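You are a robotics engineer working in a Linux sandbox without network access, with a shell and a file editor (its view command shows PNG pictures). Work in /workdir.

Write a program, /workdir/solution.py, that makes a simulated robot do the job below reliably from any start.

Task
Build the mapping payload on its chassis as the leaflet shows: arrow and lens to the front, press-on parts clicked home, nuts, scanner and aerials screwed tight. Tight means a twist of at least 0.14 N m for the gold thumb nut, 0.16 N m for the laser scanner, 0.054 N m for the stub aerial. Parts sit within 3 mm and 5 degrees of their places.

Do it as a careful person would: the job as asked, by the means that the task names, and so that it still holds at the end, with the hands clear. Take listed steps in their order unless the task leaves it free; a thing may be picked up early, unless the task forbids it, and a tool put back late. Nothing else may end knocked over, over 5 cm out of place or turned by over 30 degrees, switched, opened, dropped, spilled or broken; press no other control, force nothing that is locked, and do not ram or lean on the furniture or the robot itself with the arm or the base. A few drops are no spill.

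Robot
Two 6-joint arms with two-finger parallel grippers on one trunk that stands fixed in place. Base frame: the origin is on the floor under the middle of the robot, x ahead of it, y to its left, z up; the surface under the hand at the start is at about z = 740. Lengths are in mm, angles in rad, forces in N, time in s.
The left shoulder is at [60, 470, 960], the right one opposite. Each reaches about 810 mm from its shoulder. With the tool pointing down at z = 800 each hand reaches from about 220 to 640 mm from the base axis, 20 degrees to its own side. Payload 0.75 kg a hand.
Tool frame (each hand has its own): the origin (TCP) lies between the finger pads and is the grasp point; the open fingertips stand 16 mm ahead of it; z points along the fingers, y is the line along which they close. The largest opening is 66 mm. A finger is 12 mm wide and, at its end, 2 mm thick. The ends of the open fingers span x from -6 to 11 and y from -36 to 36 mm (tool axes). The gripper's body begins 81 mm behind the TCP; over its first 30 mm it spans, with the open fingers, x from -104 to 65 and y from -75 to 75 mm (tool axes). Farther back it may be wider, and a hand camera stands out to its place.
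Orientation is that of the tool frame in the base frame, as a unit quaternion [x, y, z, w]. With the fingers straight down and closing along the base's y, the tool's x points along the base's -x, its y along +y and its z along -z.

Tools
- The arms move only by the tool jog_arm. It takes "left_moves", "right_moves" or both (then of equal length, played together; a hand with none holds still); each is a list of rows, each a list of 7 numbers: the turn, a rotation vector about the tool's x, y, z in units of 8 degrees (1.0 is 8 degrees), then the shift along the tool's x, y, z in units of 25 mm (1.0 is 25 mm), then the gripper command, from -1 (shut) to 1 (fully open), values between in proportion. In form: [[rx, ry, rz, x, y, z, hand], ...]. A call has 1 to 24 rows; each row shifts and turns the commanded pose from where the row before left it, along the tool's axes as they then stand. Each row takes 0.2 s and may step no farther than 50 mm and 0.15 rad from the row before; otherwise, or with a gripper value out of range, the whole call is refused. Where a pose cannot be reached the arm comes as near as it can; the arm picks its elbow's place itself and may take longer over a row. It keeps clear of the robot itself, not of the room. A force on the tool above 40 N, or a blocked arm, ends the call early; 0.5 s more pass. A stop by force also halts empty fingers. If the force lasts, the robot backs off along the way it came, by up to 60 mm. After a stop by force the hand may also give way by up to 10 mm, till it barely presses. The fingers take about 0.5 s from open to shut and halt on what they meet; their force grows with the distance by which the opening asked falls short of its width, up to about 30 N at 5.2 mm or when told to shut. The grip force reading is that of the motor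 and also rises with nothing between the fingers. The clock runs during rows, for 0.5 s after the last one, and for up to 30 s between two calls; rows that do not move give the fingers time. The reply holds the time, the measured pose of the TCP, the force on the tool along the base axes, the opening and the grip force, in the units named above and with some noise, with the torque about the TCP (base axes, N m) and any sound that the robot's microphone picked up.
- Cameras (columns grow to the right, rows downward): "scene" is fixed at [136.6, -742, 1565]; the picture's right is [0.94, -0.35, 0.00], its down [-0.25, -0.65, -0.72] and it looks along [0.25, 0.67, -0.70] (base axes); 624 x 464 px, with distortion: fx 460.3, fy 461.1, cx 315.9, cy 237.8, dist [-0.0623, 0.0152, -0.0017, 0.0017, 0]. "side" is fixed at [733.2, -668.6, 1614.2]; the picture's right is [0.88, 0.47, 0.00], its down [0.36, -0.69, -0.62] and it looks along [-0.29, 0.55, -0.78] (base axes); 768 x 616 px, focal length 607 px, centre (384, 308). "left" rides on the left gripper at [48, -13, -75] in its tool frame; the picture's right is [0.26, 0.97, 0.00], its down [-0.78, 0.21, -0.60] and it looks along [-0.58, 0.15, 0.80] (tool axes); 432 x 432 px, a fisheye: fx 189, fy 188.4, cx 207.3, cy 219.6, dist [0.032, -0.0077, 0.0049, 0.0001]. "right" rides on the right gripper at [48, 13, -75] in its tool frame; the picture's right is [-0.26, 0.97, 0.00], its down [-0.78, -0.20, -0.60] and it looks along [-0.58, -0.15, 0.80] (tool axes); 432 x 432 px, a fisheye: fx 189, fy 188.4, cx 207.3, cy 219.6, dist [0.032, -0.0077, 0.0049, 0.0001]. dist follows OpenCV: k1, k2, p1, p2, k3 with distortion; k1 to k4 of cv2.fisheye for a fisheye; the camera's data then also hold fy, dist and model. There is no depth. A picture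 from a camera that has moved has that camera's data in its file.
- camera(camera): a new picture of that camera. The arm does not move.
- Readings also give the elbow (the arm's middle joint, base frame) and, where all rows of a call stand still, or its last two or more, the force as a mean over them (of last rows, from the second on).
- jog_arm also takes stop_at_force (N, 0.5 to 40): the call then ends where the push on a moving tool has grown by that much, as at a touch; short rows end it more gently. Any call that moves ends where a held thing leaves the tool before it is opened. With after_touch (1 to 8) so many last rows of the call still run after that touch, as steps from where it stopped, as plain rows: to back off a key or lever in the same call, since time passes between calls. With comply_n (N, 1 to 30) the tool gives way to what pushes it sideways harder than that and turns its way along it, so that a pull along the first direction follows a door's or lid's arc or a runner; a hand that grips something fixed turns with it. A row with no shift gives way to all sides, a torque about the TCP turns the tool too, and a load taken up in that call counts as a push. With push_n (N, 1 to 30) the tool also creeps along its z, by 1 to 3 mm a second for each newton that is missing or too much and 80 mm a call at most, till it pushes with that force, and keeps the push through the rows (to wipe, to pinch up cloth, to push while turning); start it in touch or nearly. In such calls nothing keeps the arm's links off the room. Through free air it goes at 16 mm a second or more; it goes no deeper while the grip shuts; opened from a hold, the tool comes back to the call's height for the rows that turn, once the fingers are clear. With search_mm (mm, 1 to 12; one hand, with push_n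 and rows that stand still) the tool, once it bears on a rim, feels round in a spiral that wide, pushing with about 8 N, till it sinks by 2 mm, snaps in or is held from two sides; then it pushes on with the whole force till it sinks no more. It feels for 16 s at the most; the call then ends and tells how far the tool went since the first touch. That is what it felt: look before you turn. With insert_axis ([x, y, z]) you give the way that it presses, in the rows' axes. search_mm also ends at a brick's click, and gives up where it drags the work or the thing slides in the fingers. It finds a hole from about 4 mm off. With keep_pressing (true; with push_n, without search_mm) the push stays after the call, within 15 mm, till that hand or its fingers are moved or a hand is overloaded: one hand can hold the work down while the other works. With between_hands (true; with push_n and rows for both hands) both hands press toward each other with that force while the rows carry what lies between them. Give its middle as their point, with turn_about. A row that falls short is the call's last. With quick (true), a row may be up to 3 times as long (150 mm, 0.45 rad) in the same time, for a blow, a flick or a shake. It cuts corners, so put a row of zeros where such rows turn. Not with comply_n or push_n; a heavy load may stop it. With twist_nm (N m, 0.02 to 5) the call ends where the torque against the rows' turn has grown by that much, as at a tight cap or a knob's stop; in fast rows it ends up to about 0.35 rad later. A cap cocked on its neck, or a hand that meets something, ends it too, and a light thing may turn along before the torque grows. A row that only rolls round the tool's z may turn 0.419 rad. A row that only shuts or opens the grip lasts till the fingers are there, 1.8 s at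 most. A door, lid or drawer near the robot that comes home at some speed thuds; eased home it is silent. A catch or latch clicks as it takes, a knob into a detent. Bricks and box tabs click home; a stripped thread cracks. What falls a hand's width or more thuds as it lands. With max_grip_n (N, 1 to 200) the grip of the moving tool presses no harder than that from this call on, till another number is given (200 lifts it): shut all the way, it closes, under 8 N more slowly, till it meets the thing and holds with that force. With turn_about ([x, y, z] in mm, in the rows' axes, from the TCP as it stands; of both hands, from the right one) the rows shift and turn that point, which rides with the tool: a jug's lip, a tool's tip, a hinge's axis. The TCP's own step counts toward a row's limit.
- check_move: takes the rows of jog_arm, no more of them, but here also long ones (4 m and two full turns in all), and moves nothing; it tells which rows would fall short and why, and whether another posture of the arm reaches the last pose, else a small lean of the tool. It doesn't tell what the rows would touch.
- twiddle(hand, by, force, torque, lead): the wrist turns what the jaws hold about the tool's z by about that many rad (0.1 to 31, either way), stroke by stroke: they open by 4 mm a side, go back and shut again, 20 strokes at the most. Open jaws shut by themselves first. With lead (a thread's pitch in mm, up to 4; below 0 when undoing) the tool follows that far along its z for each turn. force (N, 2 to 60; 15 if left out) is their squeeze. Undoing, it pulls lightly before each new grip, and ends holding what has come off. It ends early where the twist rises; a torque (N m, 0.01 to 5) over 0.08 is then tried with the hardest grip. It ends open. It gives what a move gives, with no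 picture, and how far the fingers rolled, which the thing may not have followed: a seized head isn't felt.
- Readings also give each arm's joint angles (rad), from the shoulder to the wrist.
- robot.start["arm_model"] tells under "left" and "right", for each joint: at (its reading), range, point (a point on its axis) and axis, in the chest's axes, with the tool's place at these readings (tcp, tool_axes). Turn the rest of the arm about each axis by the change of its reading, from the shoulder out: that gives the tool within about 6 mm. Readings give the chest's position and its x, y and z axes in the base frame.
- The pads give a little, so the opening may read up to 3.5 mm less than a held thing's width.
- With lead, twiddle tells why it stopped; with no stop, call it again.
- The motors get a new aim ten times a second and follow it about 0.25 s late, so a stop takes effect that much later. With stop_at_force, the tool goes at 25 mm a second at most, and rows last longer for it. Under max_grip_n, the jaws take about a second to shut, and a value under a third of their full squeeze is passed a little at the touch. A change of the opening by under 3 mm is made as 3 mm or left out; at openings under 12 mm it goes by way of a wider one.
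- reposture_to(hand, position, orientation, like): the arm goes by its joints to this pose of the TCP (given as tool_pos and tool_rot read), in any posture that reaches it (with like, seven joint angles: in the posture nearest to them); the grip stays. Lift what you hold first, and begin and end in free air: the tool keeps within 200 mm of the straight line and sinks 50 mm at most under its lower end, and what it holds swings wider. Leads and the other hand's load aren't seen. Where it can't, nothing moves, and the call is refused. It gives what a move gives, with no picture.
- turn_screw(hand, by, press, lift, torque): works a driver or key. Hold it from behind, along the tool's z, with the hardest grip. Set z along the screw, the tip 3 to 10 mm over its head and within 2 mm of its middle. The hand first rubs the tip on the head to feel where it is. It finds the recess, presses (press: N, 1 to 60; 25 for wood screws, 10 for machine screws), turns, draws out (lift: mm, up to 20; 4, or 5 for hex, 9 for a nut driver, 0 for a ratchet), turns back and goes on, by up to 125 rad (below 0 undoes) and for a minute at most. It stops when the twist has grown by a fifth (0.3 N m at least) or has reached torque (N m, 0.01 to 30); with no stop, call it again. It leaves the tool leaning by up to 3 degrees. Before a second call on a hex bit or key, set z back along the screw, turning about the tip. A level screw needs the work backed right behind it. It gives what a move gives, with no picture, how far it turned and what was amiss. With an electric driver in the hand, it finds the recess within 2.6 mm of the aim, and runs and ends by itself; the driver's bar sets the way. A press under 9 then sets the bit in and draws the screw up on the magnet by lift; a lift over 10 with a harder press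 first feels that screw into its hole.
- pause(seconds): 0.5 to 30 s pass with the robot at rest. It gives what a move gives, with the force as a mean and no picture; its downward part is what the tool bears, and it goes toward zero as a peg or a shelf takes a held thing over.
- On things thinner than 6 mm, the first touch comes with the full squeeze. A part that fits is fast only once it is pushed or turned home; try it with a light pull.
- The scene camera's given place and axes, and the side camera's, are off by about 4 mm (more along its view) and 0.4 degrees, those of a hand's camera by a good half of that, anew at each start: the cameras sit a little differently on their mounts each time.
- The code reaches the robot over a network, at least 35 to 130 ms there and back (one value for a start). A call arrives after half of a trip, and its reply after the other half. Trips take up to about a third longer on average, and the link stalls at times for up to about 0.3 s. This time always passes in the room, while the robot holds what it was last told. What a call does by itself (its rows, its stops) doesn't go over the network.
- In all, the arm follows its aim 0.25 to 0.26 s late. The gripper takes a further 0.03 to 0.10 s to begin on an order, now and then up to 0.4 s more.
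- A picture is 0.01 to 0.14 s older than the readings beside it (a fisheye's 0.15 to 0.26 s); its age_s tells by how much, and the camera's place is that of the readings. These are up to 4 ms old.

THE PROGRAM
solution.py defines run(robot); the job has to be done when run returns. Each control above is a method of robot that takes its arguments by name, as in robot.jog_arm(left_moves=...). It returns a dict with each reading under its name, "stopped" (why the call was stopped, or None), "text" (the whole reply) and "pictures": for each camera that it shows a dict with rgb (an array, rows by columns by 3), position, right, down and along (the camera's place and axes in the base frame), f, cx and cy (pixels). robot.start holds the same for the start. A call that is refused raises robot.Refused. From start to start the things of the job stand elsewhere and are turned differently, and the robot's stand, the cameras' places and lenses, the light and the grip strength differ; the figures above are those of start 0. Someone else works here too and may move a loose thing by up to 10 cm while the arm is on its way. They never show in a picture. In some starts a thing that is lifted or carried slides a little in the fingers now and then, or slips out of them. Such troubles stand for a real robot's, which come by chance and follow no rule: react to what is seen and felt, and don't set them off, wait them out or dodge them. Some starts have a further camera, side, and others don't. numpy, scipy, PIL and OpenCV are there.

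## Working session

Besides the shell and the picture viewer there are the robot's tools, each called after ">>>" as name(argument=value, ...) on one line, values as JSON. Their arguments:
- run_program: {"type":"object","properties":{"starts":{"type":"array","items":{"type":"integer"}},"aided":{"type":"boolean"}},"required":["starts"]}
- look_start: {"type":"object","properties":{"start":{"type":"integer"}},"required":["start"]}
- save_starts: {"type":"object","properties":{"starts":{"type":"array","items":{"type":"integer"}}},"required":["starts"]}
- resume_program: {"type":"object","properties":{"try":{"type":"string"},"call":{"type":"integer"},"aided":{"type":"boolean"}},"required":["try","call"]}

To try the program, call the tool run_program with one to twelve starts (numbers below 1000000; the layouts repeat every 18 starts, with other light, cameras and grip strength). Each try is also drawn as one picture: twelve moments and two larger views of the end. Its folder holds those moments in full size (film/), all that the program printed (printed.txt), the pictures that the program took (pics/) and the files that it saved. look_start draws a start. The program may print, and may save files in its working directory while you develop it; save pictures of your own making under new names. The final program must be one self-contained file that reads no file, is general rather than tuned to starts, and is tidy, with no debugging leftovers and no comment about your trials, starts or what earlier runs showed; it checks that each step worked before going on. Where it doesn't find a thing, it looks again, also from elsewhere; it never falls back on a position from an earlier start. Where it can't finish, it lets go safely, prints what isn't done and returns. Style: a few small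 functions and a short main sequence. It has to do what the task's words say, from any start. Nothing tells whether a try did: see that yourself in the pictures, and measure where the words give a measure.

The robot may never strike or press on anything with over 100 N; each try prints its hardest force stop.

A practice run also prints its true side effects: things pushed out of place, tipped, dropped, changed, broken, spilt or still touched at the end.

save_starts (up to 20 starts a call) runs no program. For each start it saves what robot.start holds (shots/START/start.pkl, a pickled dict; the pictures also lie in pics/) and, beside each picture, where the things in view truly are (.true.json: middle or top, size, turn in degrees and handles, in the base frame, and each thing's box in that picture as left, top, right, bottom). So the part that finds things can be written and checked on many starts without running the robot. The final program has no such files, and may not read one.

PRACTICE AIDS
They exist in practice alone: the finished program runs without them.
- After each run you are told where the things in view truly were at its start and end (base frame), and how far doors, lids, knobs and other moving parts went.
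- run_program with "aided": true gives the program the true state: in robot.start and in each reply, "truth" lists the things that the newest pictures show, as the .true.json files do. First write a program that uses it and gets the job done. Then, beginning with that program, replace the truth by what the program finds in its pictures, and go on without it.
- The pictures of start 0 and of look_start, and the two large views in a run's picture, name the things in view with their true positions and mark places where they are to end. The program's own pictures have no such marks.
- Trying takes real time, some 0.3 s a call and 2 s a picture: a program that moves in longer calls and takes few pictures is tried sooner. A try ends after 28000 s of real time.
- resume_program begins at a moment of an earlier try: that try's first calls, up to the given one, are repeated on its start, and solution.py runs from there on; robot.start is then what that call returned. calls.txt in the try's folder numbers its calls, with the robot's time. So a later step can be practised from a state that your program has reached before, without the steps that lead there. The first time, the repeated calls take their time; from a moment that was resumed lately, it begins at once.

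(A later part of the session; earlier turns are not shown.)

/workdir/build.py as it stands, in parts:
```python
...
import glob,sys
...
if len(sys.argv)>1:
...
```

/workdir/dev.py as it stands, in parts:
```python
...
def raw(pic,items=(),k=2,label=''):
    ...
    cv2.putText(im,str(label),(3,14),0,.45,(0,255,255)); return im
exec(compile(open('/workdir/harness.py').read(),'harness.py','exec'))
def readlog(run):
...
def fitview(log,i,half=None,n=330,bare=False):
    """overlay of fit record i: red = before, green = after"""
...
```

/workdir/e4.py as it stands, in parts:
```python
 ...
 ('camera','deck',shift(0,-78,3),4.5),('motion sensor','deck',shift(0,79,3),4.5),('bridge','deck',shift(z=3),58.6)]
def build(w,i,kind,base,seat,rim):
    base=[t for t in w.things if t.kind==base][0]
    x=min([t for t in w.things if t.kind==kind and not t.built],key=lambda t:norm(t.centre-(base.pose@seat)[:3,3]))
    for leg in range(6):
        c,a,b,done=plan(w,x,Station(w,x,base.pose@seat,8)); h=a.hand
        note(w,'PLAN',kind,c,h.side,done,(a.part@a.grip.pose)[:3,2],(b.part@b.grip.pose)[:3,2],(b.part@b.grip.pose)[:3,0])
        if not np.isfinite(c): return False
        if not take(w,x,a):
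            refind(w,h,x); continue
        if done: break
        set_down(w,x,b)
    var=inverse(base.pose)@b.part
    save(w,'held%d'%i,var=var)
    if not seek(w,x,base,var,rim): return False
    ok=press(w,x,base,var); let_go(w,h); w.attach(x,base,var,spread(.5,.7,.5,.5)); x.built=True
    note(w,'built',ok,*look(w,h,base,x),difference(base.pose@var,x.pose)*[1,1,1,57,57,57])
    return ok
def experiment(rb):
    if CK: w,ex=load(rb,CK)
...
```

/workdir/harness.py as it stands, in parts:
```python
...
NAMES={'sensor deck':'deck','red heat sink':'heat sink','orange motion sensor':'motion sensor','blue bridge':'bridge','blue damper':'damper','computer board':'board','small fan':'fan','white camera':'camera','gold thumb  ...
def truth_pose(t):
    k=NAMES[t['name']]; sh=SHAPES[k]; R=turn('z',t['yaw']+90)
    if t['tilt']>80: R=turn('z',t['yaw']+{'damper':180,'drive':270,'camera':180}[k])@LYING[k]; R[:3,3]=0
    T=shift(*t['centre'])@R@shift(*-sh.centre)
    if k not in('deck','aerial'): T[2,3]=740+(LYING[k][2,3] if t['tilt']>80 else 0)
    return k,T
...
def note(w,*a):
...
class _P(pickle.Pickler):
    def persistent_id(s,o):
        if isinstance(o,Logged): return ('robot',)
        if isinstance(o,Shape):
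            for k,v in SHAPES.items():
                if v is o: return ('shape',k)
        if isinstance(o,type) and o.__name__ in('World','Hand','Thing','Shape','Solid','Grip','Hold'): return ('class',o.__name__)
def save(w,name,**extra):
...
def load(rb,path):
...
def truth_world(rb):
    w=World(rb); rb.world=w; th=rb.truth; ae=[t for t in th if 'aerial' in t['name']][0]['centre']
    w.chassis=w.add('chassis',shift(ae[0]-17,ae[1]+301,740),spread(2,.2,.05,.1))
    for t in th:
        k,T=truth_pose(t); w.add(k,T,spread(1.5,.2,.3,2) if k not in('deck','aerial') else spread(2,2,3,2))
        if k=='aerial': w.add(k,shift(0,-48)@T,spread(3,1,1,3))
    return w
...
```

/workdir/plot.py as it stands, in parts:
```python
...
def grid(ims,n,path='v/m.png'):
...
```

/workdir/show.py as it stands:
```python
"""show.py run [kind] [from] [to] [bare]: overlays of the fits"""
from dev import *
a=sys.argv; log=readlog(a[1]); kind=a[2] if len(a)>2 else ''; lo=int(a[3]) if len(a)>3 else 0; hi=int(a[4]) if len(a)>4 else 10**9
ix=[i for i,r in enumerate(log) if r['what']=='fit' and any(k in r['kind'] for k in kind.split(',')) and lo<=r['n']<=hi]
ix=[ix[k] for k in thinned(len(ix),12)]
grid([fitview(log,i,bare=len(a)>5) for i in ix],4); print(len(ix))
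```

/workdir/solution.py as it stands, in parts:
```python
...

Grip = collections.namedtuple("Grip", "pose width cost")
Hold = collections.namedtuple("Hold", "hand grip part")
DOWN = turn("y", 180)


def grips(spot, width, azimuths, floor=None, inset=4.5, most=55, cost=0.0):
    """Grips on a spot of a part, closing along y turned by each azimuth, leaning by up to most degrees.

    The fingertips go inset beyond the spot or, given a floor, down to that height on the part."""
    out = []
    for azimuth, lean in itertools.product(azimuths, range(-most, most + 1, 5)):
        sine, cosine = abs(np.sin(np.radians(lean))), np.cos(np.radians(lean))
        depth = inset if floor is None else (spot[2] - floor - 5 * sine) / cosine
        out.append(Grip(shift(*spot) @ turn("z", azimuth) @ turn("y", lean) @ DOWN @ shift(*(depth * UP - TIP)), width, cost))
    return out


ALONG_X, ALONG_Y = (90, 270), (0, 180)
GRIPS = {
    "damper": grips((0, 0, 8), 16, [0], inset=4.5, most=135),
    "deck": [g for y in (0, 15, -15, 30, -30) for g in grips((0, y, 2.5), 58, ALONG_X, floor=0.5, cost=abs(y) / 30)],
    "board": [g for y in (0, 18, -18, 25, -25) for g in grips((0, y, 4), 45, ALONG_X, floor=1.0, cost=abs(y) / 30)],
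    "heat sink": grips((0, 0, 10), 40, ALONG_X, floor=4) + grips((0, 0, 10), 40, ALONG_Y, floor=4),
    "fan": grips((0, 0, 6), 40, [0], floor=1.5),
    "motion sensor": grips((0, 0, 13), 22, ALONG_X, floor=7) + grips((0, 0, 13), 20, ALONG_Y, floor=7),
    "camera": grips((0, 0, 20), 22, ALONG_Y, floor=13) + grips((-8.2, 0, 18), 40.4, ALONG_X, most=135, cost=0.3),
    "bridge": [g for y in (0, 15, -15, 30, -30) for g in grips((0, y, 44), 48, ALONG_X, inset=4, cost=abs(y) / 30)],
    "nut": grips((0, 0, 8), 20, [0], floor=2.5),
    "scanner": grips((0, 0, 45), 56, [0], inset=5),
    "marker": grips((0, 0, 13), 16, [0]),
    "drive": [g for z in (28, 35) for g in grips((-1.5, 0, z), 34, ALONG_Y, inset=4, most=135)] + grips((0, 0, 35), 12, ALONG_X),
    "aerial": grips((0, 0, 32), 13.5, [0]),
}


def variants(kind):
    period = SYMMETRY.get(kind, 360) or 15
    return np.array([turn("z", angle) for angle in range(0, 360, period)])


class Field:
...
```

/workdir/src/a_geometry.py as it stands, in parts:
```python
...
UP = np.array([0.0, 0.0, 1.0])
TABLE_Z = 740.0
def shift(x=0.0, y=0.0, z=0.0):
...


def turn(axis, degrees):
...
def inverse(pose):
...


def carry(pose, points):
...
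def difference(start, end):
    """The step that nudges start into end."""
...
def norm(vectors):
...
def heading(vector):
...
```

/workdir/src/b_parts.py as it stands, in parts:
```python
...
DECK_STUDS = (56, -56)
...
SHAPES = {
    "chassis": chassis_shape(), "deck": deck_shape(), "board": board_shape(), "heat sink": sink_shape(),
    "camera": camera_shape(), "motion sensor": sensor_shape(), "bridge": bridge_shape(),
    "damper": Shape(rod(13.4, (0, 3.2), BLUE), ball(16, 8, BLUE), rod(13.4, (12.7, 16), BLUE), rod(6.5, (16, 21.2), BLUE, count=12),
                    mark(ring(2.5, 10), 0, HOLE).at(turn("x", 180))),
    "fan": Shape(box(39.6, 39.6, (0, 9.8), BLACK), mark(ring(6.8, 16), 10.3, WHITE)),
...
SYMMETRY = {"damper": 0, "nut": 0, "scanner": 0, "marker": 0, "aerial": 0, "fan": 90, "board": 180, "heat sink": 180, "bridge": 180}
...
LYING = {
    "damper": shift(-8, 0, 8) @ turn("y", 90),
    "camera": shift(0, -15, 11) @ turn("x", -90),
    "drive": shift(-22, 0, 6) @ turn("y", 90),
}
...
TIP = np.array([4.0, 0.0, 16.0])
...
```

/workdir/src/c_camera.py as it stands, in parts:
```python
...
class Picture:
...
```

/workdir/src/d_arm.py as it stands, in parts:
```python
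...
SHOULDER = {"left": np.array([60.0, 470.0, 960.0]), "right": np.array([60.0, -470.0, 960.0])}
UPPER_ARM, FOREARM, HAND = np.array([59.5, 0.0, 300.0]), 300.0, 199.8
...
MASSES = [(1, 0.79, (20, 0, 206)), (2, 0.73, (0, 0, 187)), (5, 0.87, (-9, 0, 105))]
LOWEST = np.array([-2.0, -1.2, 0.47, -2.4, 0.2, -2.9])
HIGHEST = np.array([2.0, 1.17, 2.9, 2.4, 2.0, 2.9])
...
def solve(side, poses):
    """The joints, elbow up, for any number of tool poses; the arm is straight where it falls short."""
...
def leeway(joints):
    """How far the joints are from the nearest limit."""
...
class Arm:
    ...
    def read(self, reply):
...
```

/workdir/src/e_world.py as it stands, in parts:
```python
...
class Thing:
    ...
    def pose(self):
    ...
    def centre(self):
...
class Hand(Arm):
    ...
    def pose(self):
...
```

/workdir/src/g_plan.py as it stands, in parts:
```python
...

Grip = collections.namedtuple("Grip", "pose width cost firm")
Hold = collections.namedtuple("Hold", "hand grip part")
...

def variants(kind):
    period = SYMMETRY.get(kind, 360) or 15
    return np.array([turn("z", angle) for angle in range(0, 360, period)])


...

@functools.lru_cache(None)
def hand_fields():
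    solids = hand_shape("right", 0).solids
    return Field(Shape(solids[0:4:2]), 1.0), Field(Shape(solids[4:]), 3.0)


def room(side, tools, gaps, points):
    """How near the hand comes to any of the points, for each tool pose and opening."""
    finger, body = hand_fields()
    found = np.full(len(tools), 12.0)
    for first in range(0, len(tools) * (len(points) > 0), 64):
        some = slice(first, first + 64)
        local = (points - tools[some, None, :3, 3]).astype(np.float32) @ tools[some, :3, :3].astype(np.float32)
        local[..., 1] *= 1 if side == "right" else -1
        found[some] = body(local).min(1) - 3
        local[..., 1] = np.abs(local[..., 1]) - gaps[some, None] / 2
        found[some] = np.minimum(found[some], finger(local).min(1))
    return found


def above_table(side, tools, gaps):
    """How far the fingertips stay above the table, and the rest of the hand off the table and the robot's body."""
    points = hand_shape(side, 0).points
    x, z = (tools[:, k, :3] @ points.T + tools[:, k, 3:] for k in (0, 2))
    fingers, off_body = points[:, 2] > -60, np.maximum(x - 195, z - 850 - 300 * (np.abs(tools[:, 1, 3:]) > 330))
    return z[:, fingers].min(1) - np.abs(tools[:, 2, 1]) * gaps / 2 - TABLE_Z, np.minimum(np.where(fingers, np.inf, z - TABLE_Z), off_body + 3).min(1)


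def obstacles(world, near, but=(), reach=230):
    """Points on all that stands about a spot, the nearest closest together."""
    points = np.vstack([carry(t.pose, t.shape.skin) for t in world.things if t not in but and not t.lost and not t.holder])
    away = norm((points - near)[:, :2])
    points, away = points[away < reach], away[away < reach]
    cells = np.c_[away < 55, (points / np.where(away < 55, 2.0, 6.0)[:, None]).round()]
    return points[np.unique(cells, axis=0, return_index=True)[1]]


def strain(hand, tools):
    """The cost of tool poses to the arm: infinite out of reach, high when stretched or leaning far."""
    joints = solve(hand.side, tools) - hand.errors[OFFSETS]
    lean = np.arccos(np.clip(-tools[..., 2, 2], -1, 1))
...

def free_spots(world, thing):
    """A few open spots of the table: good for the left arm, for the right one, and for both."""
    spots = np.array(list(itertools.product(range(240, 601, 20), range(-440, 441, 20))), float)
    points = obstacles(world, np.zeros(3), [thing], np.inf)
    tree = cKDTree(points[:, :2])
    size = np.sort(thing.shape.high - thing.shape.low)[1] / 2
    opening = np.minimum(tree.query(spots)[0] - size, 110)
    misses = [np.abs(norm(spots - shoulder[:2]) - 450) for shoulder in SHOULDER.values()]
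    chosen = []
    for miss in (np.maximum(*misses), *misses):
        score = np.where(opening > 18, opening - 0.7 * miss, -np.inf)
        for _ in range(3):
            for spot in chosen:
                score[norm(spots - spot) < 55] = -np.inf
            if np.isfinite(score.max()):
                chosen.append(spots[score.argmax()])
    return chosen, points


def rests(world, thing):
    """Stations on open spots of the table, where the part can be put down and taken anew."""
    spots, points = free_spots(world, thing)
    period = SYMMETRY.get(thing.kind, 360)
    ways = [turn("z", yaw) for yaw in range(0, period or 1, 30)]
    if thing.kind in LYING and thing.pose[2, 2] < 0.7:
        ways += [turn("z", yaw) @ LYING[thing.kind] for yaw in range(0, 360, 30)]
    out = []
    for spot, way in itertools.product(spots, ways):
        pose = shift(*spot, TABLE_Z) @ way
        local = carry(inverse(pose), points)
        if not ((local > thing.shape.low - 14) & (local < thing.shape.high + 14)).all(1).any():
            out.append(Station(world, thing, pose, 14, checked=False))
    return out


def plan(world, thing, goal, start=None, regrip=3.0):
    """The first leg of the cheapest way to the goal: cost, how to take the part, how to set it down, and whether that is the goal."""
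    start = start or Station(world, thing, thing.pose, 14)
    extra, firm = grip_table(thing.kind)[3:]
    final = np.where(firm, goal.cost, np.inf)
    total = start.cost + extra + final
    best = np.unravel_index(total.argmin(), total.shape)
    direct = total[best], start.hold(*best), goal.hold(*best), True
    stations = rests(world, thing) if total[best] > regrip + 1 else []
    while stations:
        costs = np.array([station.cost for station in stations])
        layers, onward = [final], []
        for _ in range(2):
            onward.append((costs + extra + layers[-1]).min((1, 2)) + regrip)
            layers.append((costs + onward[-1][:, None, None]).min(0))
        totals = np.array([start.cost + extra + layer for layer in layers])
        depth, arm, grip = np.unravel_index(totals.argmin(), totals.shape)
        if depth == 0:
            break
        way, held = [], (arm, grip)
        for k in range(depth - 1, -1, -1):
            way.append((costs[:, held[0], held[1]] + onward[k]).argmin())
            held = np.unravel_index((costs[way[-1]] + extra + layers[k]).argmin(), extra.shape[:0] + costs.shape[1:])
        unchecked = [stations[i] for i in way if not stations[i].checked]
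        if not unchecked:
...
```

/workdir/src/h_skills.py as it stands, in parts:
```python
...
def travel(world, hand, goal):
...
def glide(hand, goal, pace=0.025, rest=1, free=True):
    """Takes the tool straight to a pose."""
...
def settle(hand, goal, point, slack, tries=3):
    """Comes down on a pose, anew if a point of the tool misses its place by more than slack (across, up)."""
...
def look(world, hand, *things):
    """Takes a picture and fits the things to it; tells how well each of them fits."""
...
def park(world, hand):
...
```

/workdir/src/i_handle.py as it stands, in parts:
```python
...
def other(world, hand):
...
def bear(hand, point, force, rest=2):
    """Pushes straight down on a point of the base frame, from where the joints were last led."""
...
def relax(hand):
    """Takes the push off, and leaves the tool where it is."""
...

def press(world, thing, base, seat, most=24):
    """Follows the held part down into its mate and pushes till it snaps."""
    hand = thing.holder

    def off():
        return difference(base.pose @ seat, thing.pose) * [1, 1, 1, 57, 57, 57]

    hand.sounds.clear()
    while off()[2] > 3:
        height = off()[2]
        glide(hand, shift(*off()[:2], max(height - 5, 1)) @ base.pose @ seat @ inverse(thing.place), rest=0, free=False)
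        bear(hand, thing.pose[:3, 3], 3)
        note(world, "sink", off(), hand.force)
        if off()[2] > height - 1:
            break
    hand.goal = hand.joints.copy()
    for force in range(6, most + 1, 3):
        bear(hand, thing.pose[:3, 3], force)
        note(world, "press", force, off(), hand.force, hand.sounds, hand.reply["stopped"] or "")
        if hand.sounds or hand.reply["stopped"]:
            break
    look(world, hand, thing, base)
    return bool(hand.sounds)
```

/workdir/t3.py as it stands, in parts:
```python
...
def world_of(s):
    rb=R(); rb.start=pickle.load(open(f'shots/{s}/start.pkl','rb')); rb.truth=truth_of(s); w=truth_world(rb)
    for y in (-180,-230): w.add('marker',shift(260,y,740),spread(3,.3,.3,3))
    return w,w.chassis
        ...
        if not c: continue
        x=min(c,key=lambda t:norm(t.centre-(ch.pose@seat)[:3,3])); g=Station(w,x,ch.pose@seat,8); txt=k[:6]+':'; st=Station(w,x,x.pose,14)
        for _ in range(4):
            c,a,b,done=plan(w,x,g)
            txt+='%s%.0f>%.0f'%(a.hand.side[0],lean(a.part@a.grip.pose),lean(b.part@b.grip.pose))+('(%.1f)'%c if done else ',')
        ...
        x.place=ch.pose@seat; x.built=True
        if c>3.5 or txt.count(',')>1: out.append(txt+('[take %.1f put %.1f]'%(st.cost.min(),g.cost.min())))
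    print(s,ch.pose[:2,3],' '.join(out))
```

View /workdir/v/m.png

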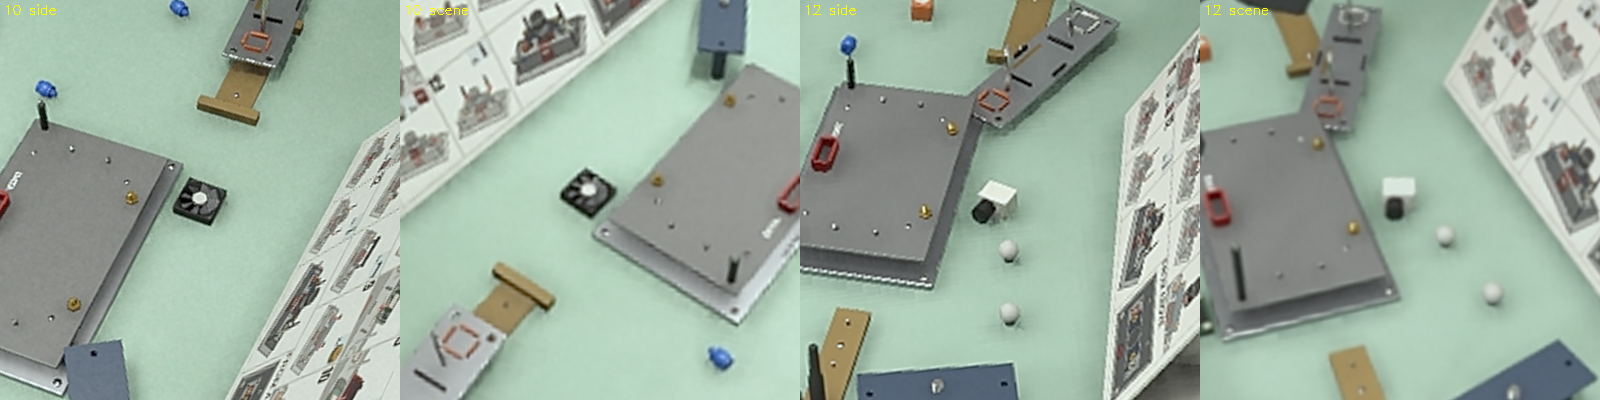

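```bash
cd /workdir && cat > q.py <<'E'
from t3 import *
st=pickle.load(open(f'shots/6/start.pkl','rb'))
print([j['range'] for j in st['arm_model']['right']['joints']] if 'joints' in st['arm_model']['right'] else st['arm_model']['right'])
rng=np.random.default_rng(0)
for s,k in ((10,'fan'),(12,'camera')):
    w,ch=world_of(s); x=[t for t in w.things if t.kind==k][0]; P=carry(x.pose,x.shape.skin); pts=obstacles(w,x.centre,[x]); top=P[:,2].max()
    for h in w.hands:
        out=[];G=[];I=[]
        for _ in range(8000):
            az=heading(x.centre-SHOULDER[h.side])+rng.uniform(-50,50); lean=rng.uniform(10,60); off=rng.uniform(-12,12); fl=rng.uniform(741.5,top-5); flip=rng.integers(2)
            q=carry(turn('z',-az),P); mid=(q.min(0)+q.max(0))/2; wd=np.ptp(q[:,1])
            if wd>58: continue
            T=turn('z',az)@shift(mid[0]+off,mid[1],fl+5*np.sin(np.radians(lean)))@turn('y',-lean)@DOWN@turn('z',180*flip)@shift(*-TIP)
            out.append(T);G.append(min(wd+8,66));I.append((az,lean,off,fl-740,flip,wd))
        T=np.array(out);G=np.array(G);I=np.array(I); J=solve(h.side,T); lw=leeway(J); ok=lw>-.15
        tips,body=above_table(h.side,T,G); ok&=body>2
        r=room(h.side,T[ok],G[ok],pts); 
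        print(s,k,h.side,ok.sum())
        for i in np.argsort(-np.minimum(r,lw[ok]*40+3))[:5]: print('   ',I[ok][i],'room %.1f leeway %.2f body %.0f'%(r[i],lw[ok][i],body[ok][i]))
E
python3 q.py
```

```text
{'at': [0.86778, 0.08186, 0.0, 1.28439, 0.00052, 1.78669, 0.86446], 'range': [[-3.05433, 3.05433], [-1.81514, 1.22173], [0.0, 0.0], [0.03491, 3.10669], [-3.05433, 3.05433], [-1.8326, 2.19911], [-3.05433, 3.05433]], 'point': [[60.0, -470.0, -48.1], [60.0, -470.0, 0.0], [60.0, -470.0, 0.0], [114.2, -406.0, 294.1], [240.9, -256.6, 334.7], [304.2, -181.9, 355.0], [303.4, -182.8, 250.3]], 'axis': [[0.0, 0.0, 1.0], [-0.7629, 0.6466, 0.0], [0.0, 0.0, 0.0], [-0.7629, 0.6466, 0.0], [0.6331, 0.747, 0.203], [-0.7629, 0.6465, 0.0006], [-0.0079, -0.0084, -0.9999]], 'slides': [False, False, False, False, False, False, False], 'tcp': [302.7, -183.6, 155.3], 'tool_axes': [[-1.0, -0.0025, 0.0071], [-0.0025, 1.0, -0.0084], [-0.0071, -0.0084, -0.9999]]}
10 fan left 2264
    [-20.39  36.26   0.76   4.96   0.    50.07] room 1.0 leeway -0.05 body 45
    [-16.3   35.61  -2.52   4.86   0.    48.15] room 0.7 leeway -0.05 body 46
    [-25.42  44.38  11.74   4.57   0.    52.08] room 0.6 leeway -0.00 body 32
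    [-21.8   43.17  10.4    5.07   0.    50.67] room 0.5 leeway -0.01 body 34
    [-21.67  37.11   0.06   5.19   0.    50.62] room 0.5 leeway -0.02 body 44
10 fan right 0
12 camera left 752
    [-40.63  53.64   4.77  16.13   0.    45.46] room 2.0 leeway -0.03 body 27
    [-27.91  52.56  -1.71  16.14   0.    40.78] room 2.8 leeway -0.04 body 29
    [-38.86  55.83   8.67  15.5    0.    44.94] room 1.4 leeway -0.04 body 22
    [-40.5   56.03   8.06  15.88   0.    45.43] room 1.2 leeway -0.04 body 22
    [-48.07  50.32   3.66  15.56   0.    47.18] room 1.6 leeway -0.05 body 33
12 camera right 1974
    [44.41 50.03  8.96 15.99  0.   35.8 ] room 4.9 leeway 0.04 body 34
    [44.88 49.38  9.   15.45  0.   35.7 ] room 4.9 leeway 0.04 body 34
    [25.74 50.97  2.64 15.59  0.   41.  ] room 4.3 leeway 0.05 body 31
    [27.63 48.25  3.75 13.67  0.   40.37] room 4.3 leeway 0.03 body 35
    [46.94 44.76  3.79 15.33  0.   35.22] room 4.5 leeway 0.03 body 42
```

```bash
cd /workdir && python3 - <<'E'
p='/workdir/src/g_plan.py'; s=open(p).read()
head=s[:s.index('Grip = collections')]
mid=s[s.index('def variants(kind):'):s.index('@functools.lru_cache(None)\ndef grip_table')]
new=head+'''Grip = collections.namedtuple("Grip", "pose width cost")
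Hold = collections.namedtuple("Hold", "hand grip part")
Leg = collections.namedtuple("Leg", "cost take put last")
DOWN = turn("y", 180)
REGRIP = 3.0


def grips(spot, width, azimuths, floor=None, inset=4.5, most=55, cost=0.0):
    """Grips on a spot of a part, closing along y turned by each azimuth, leaning by up to most degrees.

    The fingertips go inset beyond the spot or, given a floor, down to that height on the part."""
    out = []
    for azimuth, lean in itertools.product(azimuths, range(-most, most + 1, 5)):
        sine, cosine = abs(np.sin(np.radians(lean))), np.cos(np.radians(lean))
        depth = inset if floor is None else (spot[2] - floor - 5 * sine) / cosine
        out.append(Grip(shift(*spot) @ turn("z", azimuth) @ turn("y", lean) @ DOWN @ shift(*(depth * UP - TIP)), width, cost))
    return out


ALONG_X, ALONG_Y, ALL_ROUND = (90, 270), (0, 180), range(0, 360, 10)
GRIPS = {
    "damper": grips((0, 0, 9), 16, [0], inset=4.5, most=135),
    "deck": [g for y in (0, 15, -15, 30, -30) for g in grips((0, y, 2.5), 58, ALONG_X, floor=0.5, cost=abs(y) / 30)],
    "board": [g for y in (0, 18, -18, 25, -25) for g in grips((0, y, 4), 45, ALONG_X, floor=1.0, cost=abs(y) / 30)],
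    "heat sink": grips((0, 0, 10), 40, ALONG_X, floor=4) + grips((0, 0, 10), 40, ALONG_Y, floor=4),
    "fan": grips((0, 0, 6), 40, [0], floor=1.5),
    "motion sensor": grips((0, 0, 13), 22, ALONG_X, floor=7) + grips((0, 0, 13), 20, ALONG_Y, floor=7),
    "camera": grips((0, 0, 20), 22, ALONG_Y, floor=13) + grips((-8.2, 0, 18), 40.4, ALONG_X, most=135, cost=0.3),
    "bridge": [g for y in (0, 15, -15, 30, -30) for g in grips((0, y, 44), 48, ALONG_X, inset=4, cost=abs(y) / 30)],
    "nut": grips((0, 0, 8), 20, [0], floor=2.5),
    "scanner": grips((0, 0, 45), 56, [0], inset=5),
    "marker": grips((0, 0, 13), 16, [0]),
    "drive": [g for z in (28, 35) for g in grips((-1.5, 0, z), 34, ALONG_Y, inset=4, most=135)] + grips((0, 0, 35), 12, ALONG_X),
    "aerial": grips((0, 0, 32), 13.5, [0]),
}


def rough_grips(thing):
    """Grips from any side that are good enough to bring a part to a better spot."""
    if thing.kind == "deck":
        return [g for y in DECK_STUDS for g in grips((0, y, 28), 4.6, ALL_ROUND, inset=12)]
    if thing.kind == "bridge" and thing.pose[2, 2] > 0.9:
        return grips((0, 0, 50), 9.4, ALL_ROUND, floor=46.5)
    out = []
    for azimuth in ALL_ROUND:
        points = carry(turn("z", -azimuth) @ thing.pose, thing.shape.points)
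        low, high = points.min(0), points.max(0)
        for floor, offset in itertools.product((low[2] + 1.5, high[2] - 6), (0, 0.2, -0.2)) if high[1] - low[1] < 57 else ():
            spot = np.r_[(low + high)[:2] / 2, floor + 3] + [offset * (high[0] - low[0]), 0, 0]
            out += grips(carry(turn("z", azimuth), spot), high[1] - low[1], [azimuth], floor, cost=3 * abs(offset) + 0.4 * (floor > low[2] + 2))
    return [grip._replace(pose=inverse(thing.pose) @ grip.pose) for grip in out]


'''+mid+'''@functools.lru_cache(None)
def firm_grips(kind):
    """The grips of a kind that keep clear of the part itself."""
    poses, widths, _ = (np.array(column) for column in zip(*GRIPS[kind]))
    clear = np.minimum(*(room(side, poses, widths + 6, SHAPES[kind].skin) for side in SHOULDER)) > 1
    return list(itertools.compress(GRIPS[kind], clear))


class Station:
    """A pose of a part, with the cost of holding it there for each arm and grip."""

    def __init__(self, world, thing, pose, slack=14, rough=None):
        self.world, self.thing, self.pose, self.checked = world, thing, pose, False
        self.grips = rough or firm_grips(thing.kind)
        self.parts = pose[None] if rough else pose @ variants(thing.kind)
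        poses, widths, costs = (np.array(column) for column in zip(*self.grips))
        self.tools = (self.parts[:, None] @ poses).reshape(-1, 4, 4)
        self.gaps = np.tile(np.minimum(widths + slack, 66), len(self.parts))
        self.each = np.full((2, len(self.tools)), np.inf)
        for each, hand in zip(self.each, world.hands):
            free = np.flatnonzero((self.tools[:, 2, 2] < -0.4) & (norm(self.tools[:, :3, 3] - HAND * self.tools[:, :3, 2] - SHOULDER[hand.side]) < 606))
            if len(free):
                tips, body = above_table(hand.side, self.tools[free], self.gaps[free])
                near = np.where((tips > 0.2) & (body > 3), np.exp(-(body.clip(3) - 3) / 5), np.inf)
                each[free] = strain(hand, self.tools[free]) + near + costs[free % len(costs)] / 2

    @property
    def cost(self):
        return self.each.reshape(2, len(self.parts), -1).min(1)

    def check(self):
        """Adds what it costs to come near other things."""
        points = obstacles(self.world, carry(self.pose, self.thing.shape.centre), [self.thing])
        for costs, hand in zip(self.each, self.world.hands):
            free = np.isfinite(costs)
            left = room(hand.side, self.tools[free], self.gaps[free], points)
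            costs[free] += np.where(left > -1.2, 3 * np.exp(-left / 2.5) + 8 * (left < 0.4), np.inf)
        self.checked = True
        return self

    def hold(self, arm, grip):
        variant = self.each[arm].reshape(len(self.parts), -1)[:, grip].argmin()
        return Hold(self.world.hands[arm], self.grips[grip], self.parts[variant])


'''+s[s.index('def free_spots'):s.index('def rests')]+'''def rests(world, thing):
    """Poses on open spots of the table, where the part can be put down and taken anew."""
    spots, points = free_spots(world, thing)
    ways = [turn("z", yaw) for yaw in range(0, SYMMETRY.get(thing.kind, 360) or 1, 30)]
    if thing.pose[2, 2] < 0.7:
        ways += [turn("z", yaw) @ shift(*-thing.centre[:2], -TABLE_Z) @ thing.pose for yaw in range(0, 360, 30)]
    poses = [shift(*spot, TABLE_Z) @ way for spot, way in itertools.product(spots, ways)]
    low, high = thing.shape.low - 14, thing.shape.high + 14
    return [pose for pose in poses for local in [carry(inverse(pose), points)] if not ((local > low) & (local < high)).all(1).any()]


def lowest(costs):
    return np.unravel_index(costs.argmin(), costs.shape)


def onward(stations, goal):
    """For each station: the cost from there to the goal, with a further regrip at most, and the stations that this leans on."""
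    costs = np.array([station.cost for station in stations])
    direct = (costs + goal.cost).min((1, 2))
    second = costs + direct[:, None, None] + REGRIP
    by_second = (costs + second.min(0)).reshape(len(costs), -1)
    helpers = second.argmin(0).ravel()[by_second.argmin(1)]
    leaning = [[station, stations[k]] if far < near else [station] for station, k, far, near in zip(stations, helpers, by_second.min(1), direct)]
    return np.minimum(direct, by_second.min(1)), leaning


def first_leg(start, puts, stations, goal, limit):
    """The cheapest way to take the part and put it on one of the stations, if it costs less than limit in all."""
    while True:
        costs, leaning = onward(stations, goal)
        totals = start.cost + np.array([put.cost for put in puts]) + costs[:, None, None] + REGRIP
        index, arm, grip = lowest(totals)
        unchecked = [station for station in [puts[index], *leaning[index]] if not station.checked]
        if totals.min() >= limit:
            return None
        if not unchecked:
            return Leg(totals.min(), start.hold(arm, grip), puts[index].hold(arm, grip), False)
        unchecked[0].check()


def plan(world, thing, seat):
    """The first leg of the cheapest way of a part to its seat."""
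    start, goal = Station(world, thing, thing.pose).check(), Station(world, thing, seat, 8).check()
    best = lowest(start.cost + goal.cost)
    leg = Leg((start.cost + goal.cost)[best], start.hold(*best), goal.hold(*best), True)
    stations = [Station(world, thing, pose) for pose in rests(world, thing)] if leg.cost > REGRIP + 1 else []
    if stations:
        leg = first_leg(start, stations, stations, goal, leg.cost) or leg
    rough = rough_grips(thing) if stations and start.cost.min() > 2.5 else []
    if rough:
        costs = Station(world, thing, thing.pose, 12, rough).check().cost.min(0)
        rough = [rough[k] for k in np.argsort(costs)[:12]]
        alike = [s for s in stations if s.pose[2, :3] @ thing.pose[2, :3] > 0.85]
        puts = [Station(world, thing, s.pose, 12, rough) for s in stations]
        for put, station in zip(puts, stations):
            put.each += 1.5 if station in alike else np.inf
        leg = first_leg(Station(world, thing, thing.pose, 12, rough).check(), puts, stations, goal, leg.cost) or leg
    return leg
'''
open(p,'w').write(new)
p='/workdir/src/d_arm.py'; s=open(p).read()
s=s.replace("LOWEST = np.array([-2.0, -1.2, 0.47,","LOWEST = np.array([-2.0, -1.2, 0.42,")
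open(p,'w').write(s)
p='/workdir/t3.py'; s=open(p).read()
s=s.replace("g=Station(w,x,ch.pose@seat,8); txt=k[:6]+':'; st=Station(w,x,x.pose,14)","g=Station(w,x,ch.pose@seat,8).check(); txt=k[:6]+':'; st=Station(w,x,x.pose,14).check()")
s=s.replace("plan(w,x,g)","plan(w,x,g.pose)").replace("c>3.5 or txt.count(',')>1","c>3.5 or txt.count(',')>1 or st.cost.min()>2.5").replace("(-180,-230)","(-480,-530)")
s=s.replace("print(s,ch.pose[:2,3],","print(s,'%.0fs'%(time.time()-t0),ch.pose[:2,3],")
open(p,'w').write(s)
E
(python3 t3.py $(seq 0 8) > /tmp/o1 2>&1 &  python3 t3.py $(seq 9 17) > /tmp/o2 2>&1; wait); cat /tmp/o1 /tmp/o2
```

```text
0 3s [505.   0.] 
1 4s [505. -50.] deck:l40>40(4.1)[take 1.4 put 0.4]
2 4s [455. -50.] damper:l25>25,r-40>50(1.6)[take inf put 0.2]
3 2s [555.   0.] deck:l35>35,l40>40(2.2)[take inf put 1.5] motion:l-50>-50(3.8)[take 0.2 put 1.5] bridge:r25>25,r45>45(1.8)[take inf put 1.3]
4 3s [505.   0.] damper:l20>20,r35>-55(1.3)[take inf put 0.3]
5 4s [455. -50.] camera:r25>-65(3.7)[take 0.5 put 0.3]
6 4s [455.   0.] damper:l35>35,l-50>40(1.5)[take inf put 0.2]
7 4s [455.  50.] 
8 4s [455.  50.] camera:r25>-65(4.3)[take 1.1 put 0.5] bridge:r-40>-40,l-10>-10(0.6)[take inf put 0.4]
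9 4s [505.  50.] damper:l30>30,l-45>45(1.1)[take inf put 0.2]
10 3s [555.   0.] board:r40>40(3.7)[take 0.2 put 2.8] fan:l-55>-55(inf)[take inf put 1.9] bridge:r40>40,l45>45(1.8)[take inf put 1.3]
11 3s [ 455. -150.] damper:l-55>35(4.5)[take 3.8 put 0.2] deck:l45>45(3.9)[take 0.4 put 0.1] camera:r25>-65(3.5)[take 0.2 put 0.3]
12 3s [505.   0.] deck:l25>25,l30>30(0.9)[take inf put 0.7] camera:r-50>-50,r-50>40(2.7)[take inf put 0.6]
13 3s [455. -50.] 
14 3s [505.   0.] 
15 4s [455. -50.] deck:l25>25,r-10>-10(0.4)[take inf put 0.2]
16 3s [555. -50.] damper:l-25>-25,l-50>40(1.3)[take inf put 0.7] damper:l30>-60(3.8)[take 2.4 put 0.6] bridge:r40>40,r30>30(1.2)[take inf put 0.8] aerial:r-5>-5,l-55>-55(4.1)[take 0.1 put 3.4]
17 4s [555. -50.] deck:l25>25,r30>30(1.2)[take inf put 0.9] motion:l-35>-35(5.3)[take 0.4 put 1.9] drive:r-20>-20,r-45>45(1.3)[take inf put 0.3] aerial:r-5>-5,l-55>-55(4.1)[take 0.1 put 3.4]
```

```bash
cd /workdir && python3 - <<'E'
p='/workdir/harness.py'; s=open(p).read()
s=s.replace("NAMES={","NAMES={'marker ball':'marker',")
s=s.replace("    for t in th:\n        k,T=truth_pose(t)","    for t in th:\n        if t['name'] not in NAMES: continue\n        k,T=truth_pose(t)")
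s=s.replace("[k])@LYING[k]; R","[k])@LYING[k]; R").replace("if t['tilt']>80: R=","if t['tilt']>80 and k in LYING: R=").replace("(LYING[k][2,3] if t['tilt']>80 else 0)","(LYING[k][2,3] if t['tilt']>80 and k in LYING else 0)")
s=s.replace("('World','Hand','Thing','Shape','Solid','Grip','Hold')","('World','Hand','Thing','Shape','Solid','Grip','Hold','Leg')")
open(p,'w').write(s)
p='/workdir/src/i_handle.py'; s=open(p).read()
s=s.replace("def press(world, thing, base, seat, most=24):","def press(world, thing, base, seat, most=21):")
s+='''

def pokes(spot):
    """Tool poses that set the lowest corner of the shut fingertips on a spot of a part."""
    return [Grip(shift(*spot) @ turn("z", azimuth) @ turn("y", lean) @ DOWN @ shift(*-TIP - [np.clip(lean / 3, -4.6, 4.6), 0, 0]), 0, 0)
            for azimuth in ALL_ROUND for lean in range(-60, 61, 5)]


def push_on(world, thing, spot, most=24):
    """Presses on a spot of a part with the shut fingertips; tells whether it snapped."""
    station = Station(world, thing, thing.pose, 0, pokes(spot)).check()
    hand, grip, _ = station.hold(*lowest(station.cost))
    park(world, other(world, hand))
    hand.opening = 0
    travel(world, hand, shift(z=20) @ thing.pose @ grip.pose)
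    look(world, hand, thing)
    settle(hand, shift(z=3) @ thing.pose @ grip.pose, TIP, (1.2, 2.0))
    hand.sounds.clear()
    glide(hand, shift(z=-1) @ thing.pose @ grip.pose, rest=0, free=False)
    for force in range(6, most + 1, 3):
        bear(hand, carry(thing.pose, spot), force)
        note(world, "push", force, hand.side, difference(thing.pose @ grip.pose, hand.pose) * [1, 1, 1, 57, 57, 57], hand.force, hand.sounds, hand.reply["stopped"] or "")
        if hand.sounds or hand.reply["stopped"]:
            break
    relax(hand)
    glide(hand, shift(z=25) @ hand.pose)
    return bool(hand.sounds)
'''
open(p,'w').write(s)
p='/workdir/e4.py'; s=open(p).read()
s=s.replace("plan(w,x,Station(w,x,base.pose@seat,8))","plan(w,x,base.pose@seat)")
s=s.replace("""    note(w,'built',ok""","""    if not ok:
        save(w,'loose%d'%i); note(w,'loose',*look(w,h,base,x),difference(base.pose@var,x.pose)*[1,1,1,57,57,57])
        for spot in SPOTS.get(kind,[]): ok=push_on(w,x,spot) or ok
    note(w,'built',ok""")
s=s.replace("    return ok\n","    return ok or i>3\n")
s=s.replace("def build(","SPOTS={'damper':[(0,0,21.2)],'deck':[(0,99,3),(0,-99,3)],'board':[(0,0,9.3)],'heat sink':[(0,0,13.3)],'fan':[(0,0,10.3)],'camera':[(0,0,29.6)],'motion sensor':[(0,0,19.5)],'marker':[(0,0,21)],'drive':[(0,0,43.7)]}\ndef build(")
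open(p,'w').write(s)
E
python3 - <<'E'
import sys; sys.path.insert(0,'/workdir')
from dev import *
T=turn('y',30)@DOWN
print(T[:3,0],T[:3,2])
E
python3 build.py e4.py "LAST=5"
```

```text
[-0.87  0.    0.5 ] [-0.5   0.   -0.87]
1503 lines
```

```bash
cd /workdir && sed -i 's/shift(\*-TIP - \[np.clip(lean/shift(*-TIP + [np.clip(lean/' src/i_handle.py && python3 build.py e4.py "LAST=5"
```

```text
1503 lines
```

>>> run_program(starts=[6,13], aided=true)

```text
start 6: the program ran to its end; ended at 147 s after 68 calls; force stops 0; side effects: none; picture: runs/021_start6/film.png
truly, at the start (base frame, mm): sensor deck middle [616.0, 322.0, 771.0], turned 89.0 degrees; red heat sink middle [341.0, 262.0, 749.0], turned 42.0 degrees; orange motion sensor middle [434.0, 271.0, 750.0], turned 25.0 degrees; blue bridge middle [615.0, -339.0, 767.0], turned 81.0 degrees; blue damper middle [307.0, 114.0, 748.0], turned 92.0 degrees; blue damper middle [428.0, 405.0, 748.0], turned 98.0 degrees; blue damper middle [565.0, 84.0, 748.0], turned 10.0 degrees; blue damper middle [609.0, 41.0, 748.0], turned -172.0 degrees; computer board middle [308.0, -38.0, 748.0], turned 19.0 degrees; small fan middle [228.0, 120.0, 746.0], turned -96.0 degrees; white camera middle [513.0, -322.0, 751.0], turned -97.0 degrees; gold thumb nut middle [421.0, -224.0, 746.0], turned 168.0 degrees; gold thumb nut middle [324.0, -261.0, 746.0], turned -121.0 degrees; laser scanner middle [317.0, -329.0, 766.0], turned -58.0 degrees; red data drive middle [238.0, -430.0, 746.0], turned -52.0 degrees; stub aerial middle [472.0, -301.0, 787.0], turned -90.0 degrees
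truly, at the end (base frame, mm): sensor deck middle [616.0, 322.0, 771.0], turned 89.0 degrees; red heat sink middle [341.0, 262.0, 749.0], turned 42.0 degrees; orange motion sensor middle [434.0, 271.0, 750.0], turned 25.0 degrees; blue bridge middle [615.0, -339.0, 767.0], turned 81.0 degrees; blue damper middle [307.0, 114.0, 748.0], turned 92.0 degrees; blue damper middle [428.0, 405.0, 748.0], turned 98.0 degrees; blue damper middle [567.0, 14.0, 748.0], turned -162.0 degrees; blue damper middle [609.0, 41.0, 748.0], turned -172.0 degrees; computer board middle [308.0, -38.0, 748.0], turned 19.0 degrees; small fan middle [228.0, 120.0, 746.0], turned -96.0 degrees; white camera middle [513.0, -322.0, 751.0], turned -97.0 degrees; gold thumb nut middle [421.0, -224.0, 746.0], turned 168.0 degrees; gold thumb nut middle [324.0, -261.0, 746.0], turned -121.0 degrees; laser scanner middle [317.0, -329.0, 766.0], turned -58.0 degrees; red data drive middle [238.0, -430.0, 746.0], turned -52.0 degrees; stub aerial middle [472.0, -301.0, 787.0], turned -90.0 degrees
Traceback (most recent call last):
  File "solution.py", line 1454, in run
    try: experiment(rb)
         ~~~~~~~~~~^^^^
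  File "solution.py", line 1497, in experiment
    if not build(w,i,*j) or i==LAST: break
           ~~~~~^^^^^^^^
  File "solution.py", line 1480, in build
    if not seek(w,x,base,var,rim): return False
           ~~~~^^^^^^^^^^^^^^^^^^
  File "solution.py", line 1320, in seek
    travel(world, hand, over(rim + 25))
    ~~~~~~^^^^^^^^^^^^^^^^^^^^^^^^^^^^^
  File "solution.py", line 1179, in travel
    hand.follow(route(world, hand, goal), pace=0.07)
    ^^^^^^^^^^^
AttributeError: 'NoneType' object has no attribute 'follow'

start 13: the program ran to its end; ended at 238 s after 144 calls; force stops 0; side effects: mp damper is still touched; picture: runs/021_start13/film.png
truly, at the start (base frame, mm): sensor deck middle [550.0, 235.0, 783.0], turned -90.0 degrees; red heat sink middle [338.0, -56.0, 749.0], turned 63.0 degrees; orange motion sensor middle [445.0, 420.0, 750.0], turned -5.0 degrees; blue bridge middle [567.0, -165.0, 767.0], turned -82.0 degrees; blue damper middle [324.0, 86.0, 748.0], turned -132.0 degrees; blue damper middle [366.0, 208.0, 748.0], turned 82.0 degrees; blue damper middle [399.0, 131.0, 748.0], turned -154.0 degrees; blue damper middle [405.0, 242.0, 748.0], turned 54.0 degrees; computer board middle [375.0, 358.0, 748.0], turned 178.0 degrees; small fan middle [268.0, 323.0, 746.0], turned -15.0 degrees; white camera middle [354.0, -249.0, 751.0], turned -6.0 degrees; gold thumb nut middle [445.0, -278.0, 746.0], turned -61.0 degrees; gold thumb nut middle [318.0, -296.0, 746.0], turned -119.0 degrees; laser scanner middle [284.0, -470.0, 766.0], turned 91.0 degrees; red data drive middle [469.0, -587.0, 746.0], turned -63.0 degrees; stub aerial middle [472.0, -351.0, 787.0], turned -90.0 degrees
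truly, at the end (base frame, mm): sensor deck middle [550.0, 235.0, 783.0], turned -90.0 degrees; red heat sink middle [338.0, -56.0, 749.0], turned 63.0 degrees; orange motion sensor middle [445.0, 420.0, 750.0], turned -5.0 degrees; blue bridge middle [567.0, -165.0, 767.0], turned -82.0 degrees; blue damper middle [324.0, 86.0, 748.0], turned -132.0 degrees; blue damper middle [366.0, 208.0, 748.0], turned 82.0 degrees; blue damper middle [473.0, 45.0, 787.0], turned 107.0 degrees; blue damper middle [405.0, 242.0, 748.0], turned 54.0 degrees; computer board middle [375.0, 358.0, 748.0], turned 178.0 degrees; small fan middle [268.0, 323.0, 746.0], turned -15.0 degrees; white camera middle [354.0, -249.0, 751.0], turned -6.0 degrees; gold thumb nut middle [445.0, -278.0, 746.0], turned -61.0 degrees; gold thumb nut middle [318.0, -296.0, 746.0], turned -119.0 degrees; laser scanner middle [284.0, -470.0, 766.0], turned 91.0 degrees; red data drive middle [469.0, -587.0, 746.0], turned -63.0 degrees; stub aerial middle [472.0, -351.0, 787.0], turned -90.0 degrees
```

```bash
cd /workdir; cat runs/021_start6/notes.txt runs/021_start13/notes.txt; python3 show.py 021_start13 damper 45 200
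```

```text
24 62s left [  44.58   -3.26   -3.26 -122.88   37.56   -7.94] [-0.86 -0.75 -2.81]
43 107s right [ 16.93   2.1    2.92 -56.01  11.47 -31.61] [ 1.52 -0.32 -1.05]
43 107s CHECKPOINT step0 call 43
43 107s PLAN damper 2.18 left True [ 0.42  0.07 -0.91] [ 0.   -0.91 -0.42] [-0.    0.42 -0.91]
48 120s REFIND damper 1 [556.94  10.73 748.  ]
48 120s PLAN damper 7.33 left False [ 0.43 -0.25 -0.87] [ 0.25  0.43 -0.87] [0.43 0.75 0.5 ]
52 127s REFIND damper 1 [556.94  10.73 748.  ]
52 127s PLAN damper 7.33 left False [ 0.43 -0.25 -0.87] [ 0.25  0.43 -0.87] [0.43 0.75 0.5 ]
56 132s REFIND damper 1 [556.94  10.73 748.  ]
56 132s PLAN damper 7.33 left False [ 0.43 -0.25 -0.87] [ 0.25  0.43 -0.87] [0.43 0.75 0.5 ]
60 137s REFIND damper 1 [556.94  10.73 748.  ]
60 137s PLAN damper 7.33 left False [ 0.43 -0.25 -0.87] [ 0.25  0.43 -0.87] [0.43 0.75 0.5 ]
64 142s REFIND damper 1 [556.94  10.73 748.  ]
64 142s PLAN damper 7.33 left False [ 0.43 -0.25 -0.87] [ 0.25  0.43 -0.87] [0.43 0.75 0.5 ]
68 147s REFIND damper 1 [556.94  10.73 748.  ]
68 147s CHECKPOINT held0 call 68
24 62s left [-12.22   0.26   0.36  33.78   4.64 -26.02] [ 0.82 -0.09  0.72]
42 107s right [ -4.81   4.69  -3.83  -2.41  23.27 -37.72] [-2.79  0.16  3.05]
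42 107s CHECKPOINT step0 call 42
42 107s PLAN damper 1.70 left True [-0.64 -0.31 -0.71] [-0.   -0.71 -0.71] [-0.   -0.71  0.71]
50 122s take damper left miss [ 0.1   1.32 -0.31] gap 12.00 of 16
52 124s held 0.24 [0. 0. 0. 0. 0. 0.] gap 11.80
52 124s CHECKPOINT held0 call 52
56 136s look 0.24 0.59 [0. 0. 0. 0. 0. 0.] gap 11.80
58 138s look 0.21 0.56 [0. 0. 0. 0. 0. 0.] gap 11.80
63 144s probe [0. 0.] [-0.13 -2.01  6.92 -0.29 -0.07 -0.19] [-3.79  1.86 10.65]
72 155s probe [-1.1 -1.9] [-0.6  -2.5   4.05  0.14 -0.11 -0.17] [-5.27  4.01  8.11]
79 163s probe [1.1 1.9] [ 2.96  0.67  8.55 -0.35 -0.13  0.46] [ 1.85 -0.21 11.5 ]
86 171s probe [-1.1  1.9] [ 0.23  1.83  8.45 -0.53 -0.23 -0.11] [-5.82  4.67 11.38]
91 176s probe [ 1.1 -1.9] [ 3.2  -3.21  8.71 -0.49 -0.2   0.49] [-3.92  4.25 11.41]
100 188s probe [-2.2  0. ] [-1.16 -0.98  7.73 -0.63 -0.16  0.13] [0.4  1.12 8.89]
109 198s probe [2.2 0. ] [ 4.57 -1.49  8.83 -0.41 -0.52  0.37] [ 3.71 -0.89 11.01]
114 204s probe [ 0.  -3.8] [ 0.32 -4.8   8.98 -0.34  0.03 -0.19] [-10.89   7.38  13.48]
119 209s probe [0.  3.8] [ 0.83  3.39  8.74 -0.58 -0.1   0.26] [-2.62  3.14 13.35]
126 218s probe [3.3 1.9] [ 3.64  0.92  8.75 -0.58 -0.12  0.22] [ 0.03  0.7  12.08]
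133 226s probe [-3.3 -1.9] [-0.62 -1.99  4.31 -0.29 -0.2   0.55] [-5.67  4.74 12.57]
142 236s probe [-2.2 -3.8] [-0.23 -5.46  9.29 -0.78 -0.22  0.54] [ 4.   -1.58 12.65]
144 238s CHECKPOINT end call 144
12
```

View /workdir/v/m.png

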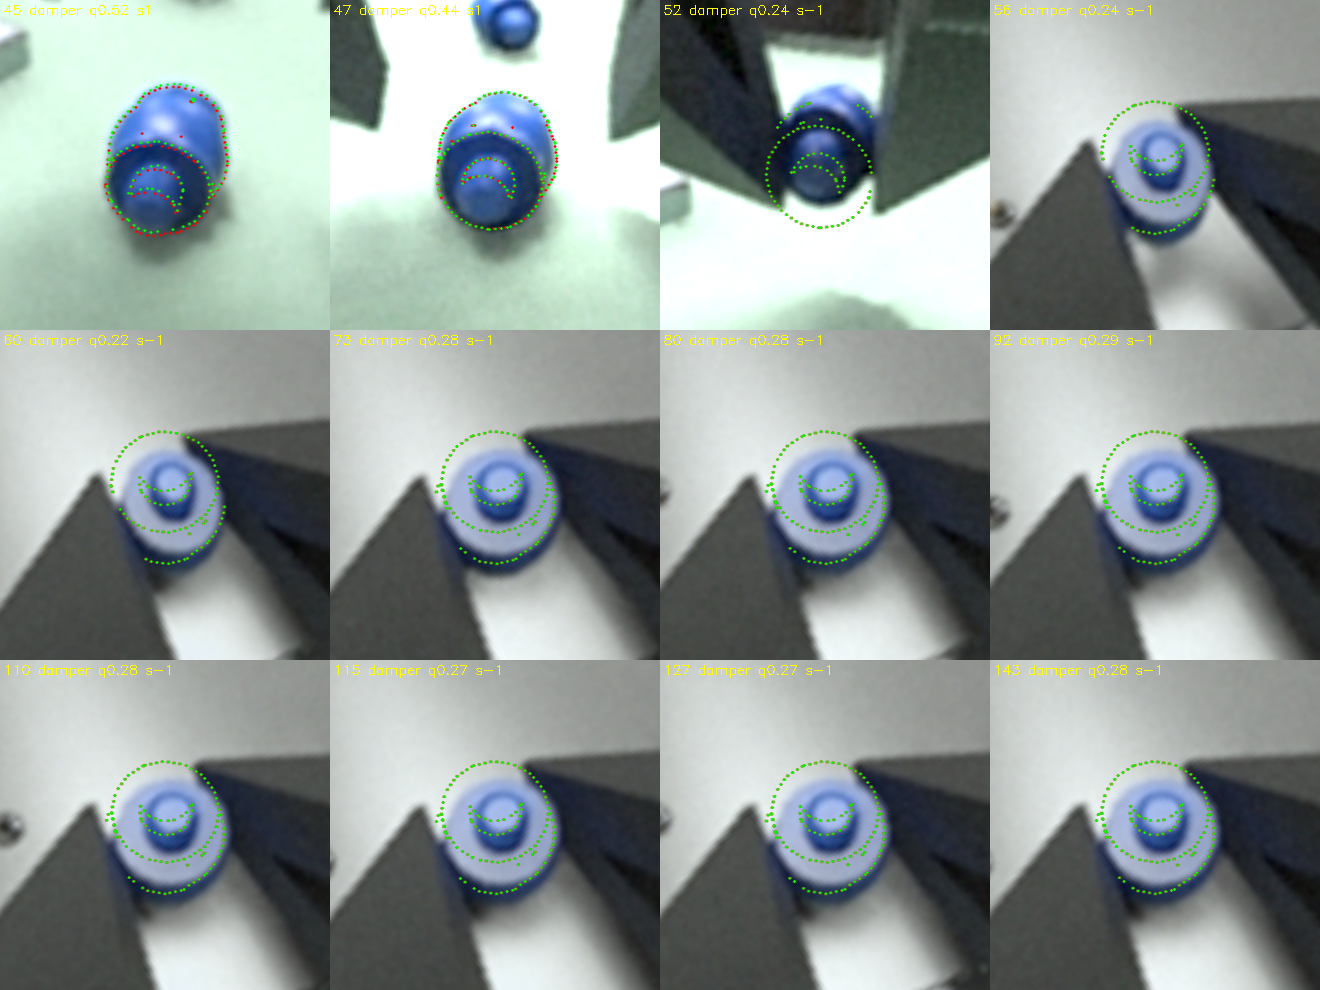

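```bash
cd /workdir && cat > q.py <<'E'
from dev import *
log=readlog('021_start6')
ix=[i for i,r in enumerate(log) if r['what']=='fit' and r['kind']=='damper']
ims=[fitview(log,i,half=40) for i in ix[:3]]
c=[x for x in log[:ix[1]] if x['what']=='camera'][-1]; ims.append(raw(Picture(c['reply']['pictures']['left']),k=330/432))
grid(ims,4)
E
python3 q.py
```

```text
(no output)
```

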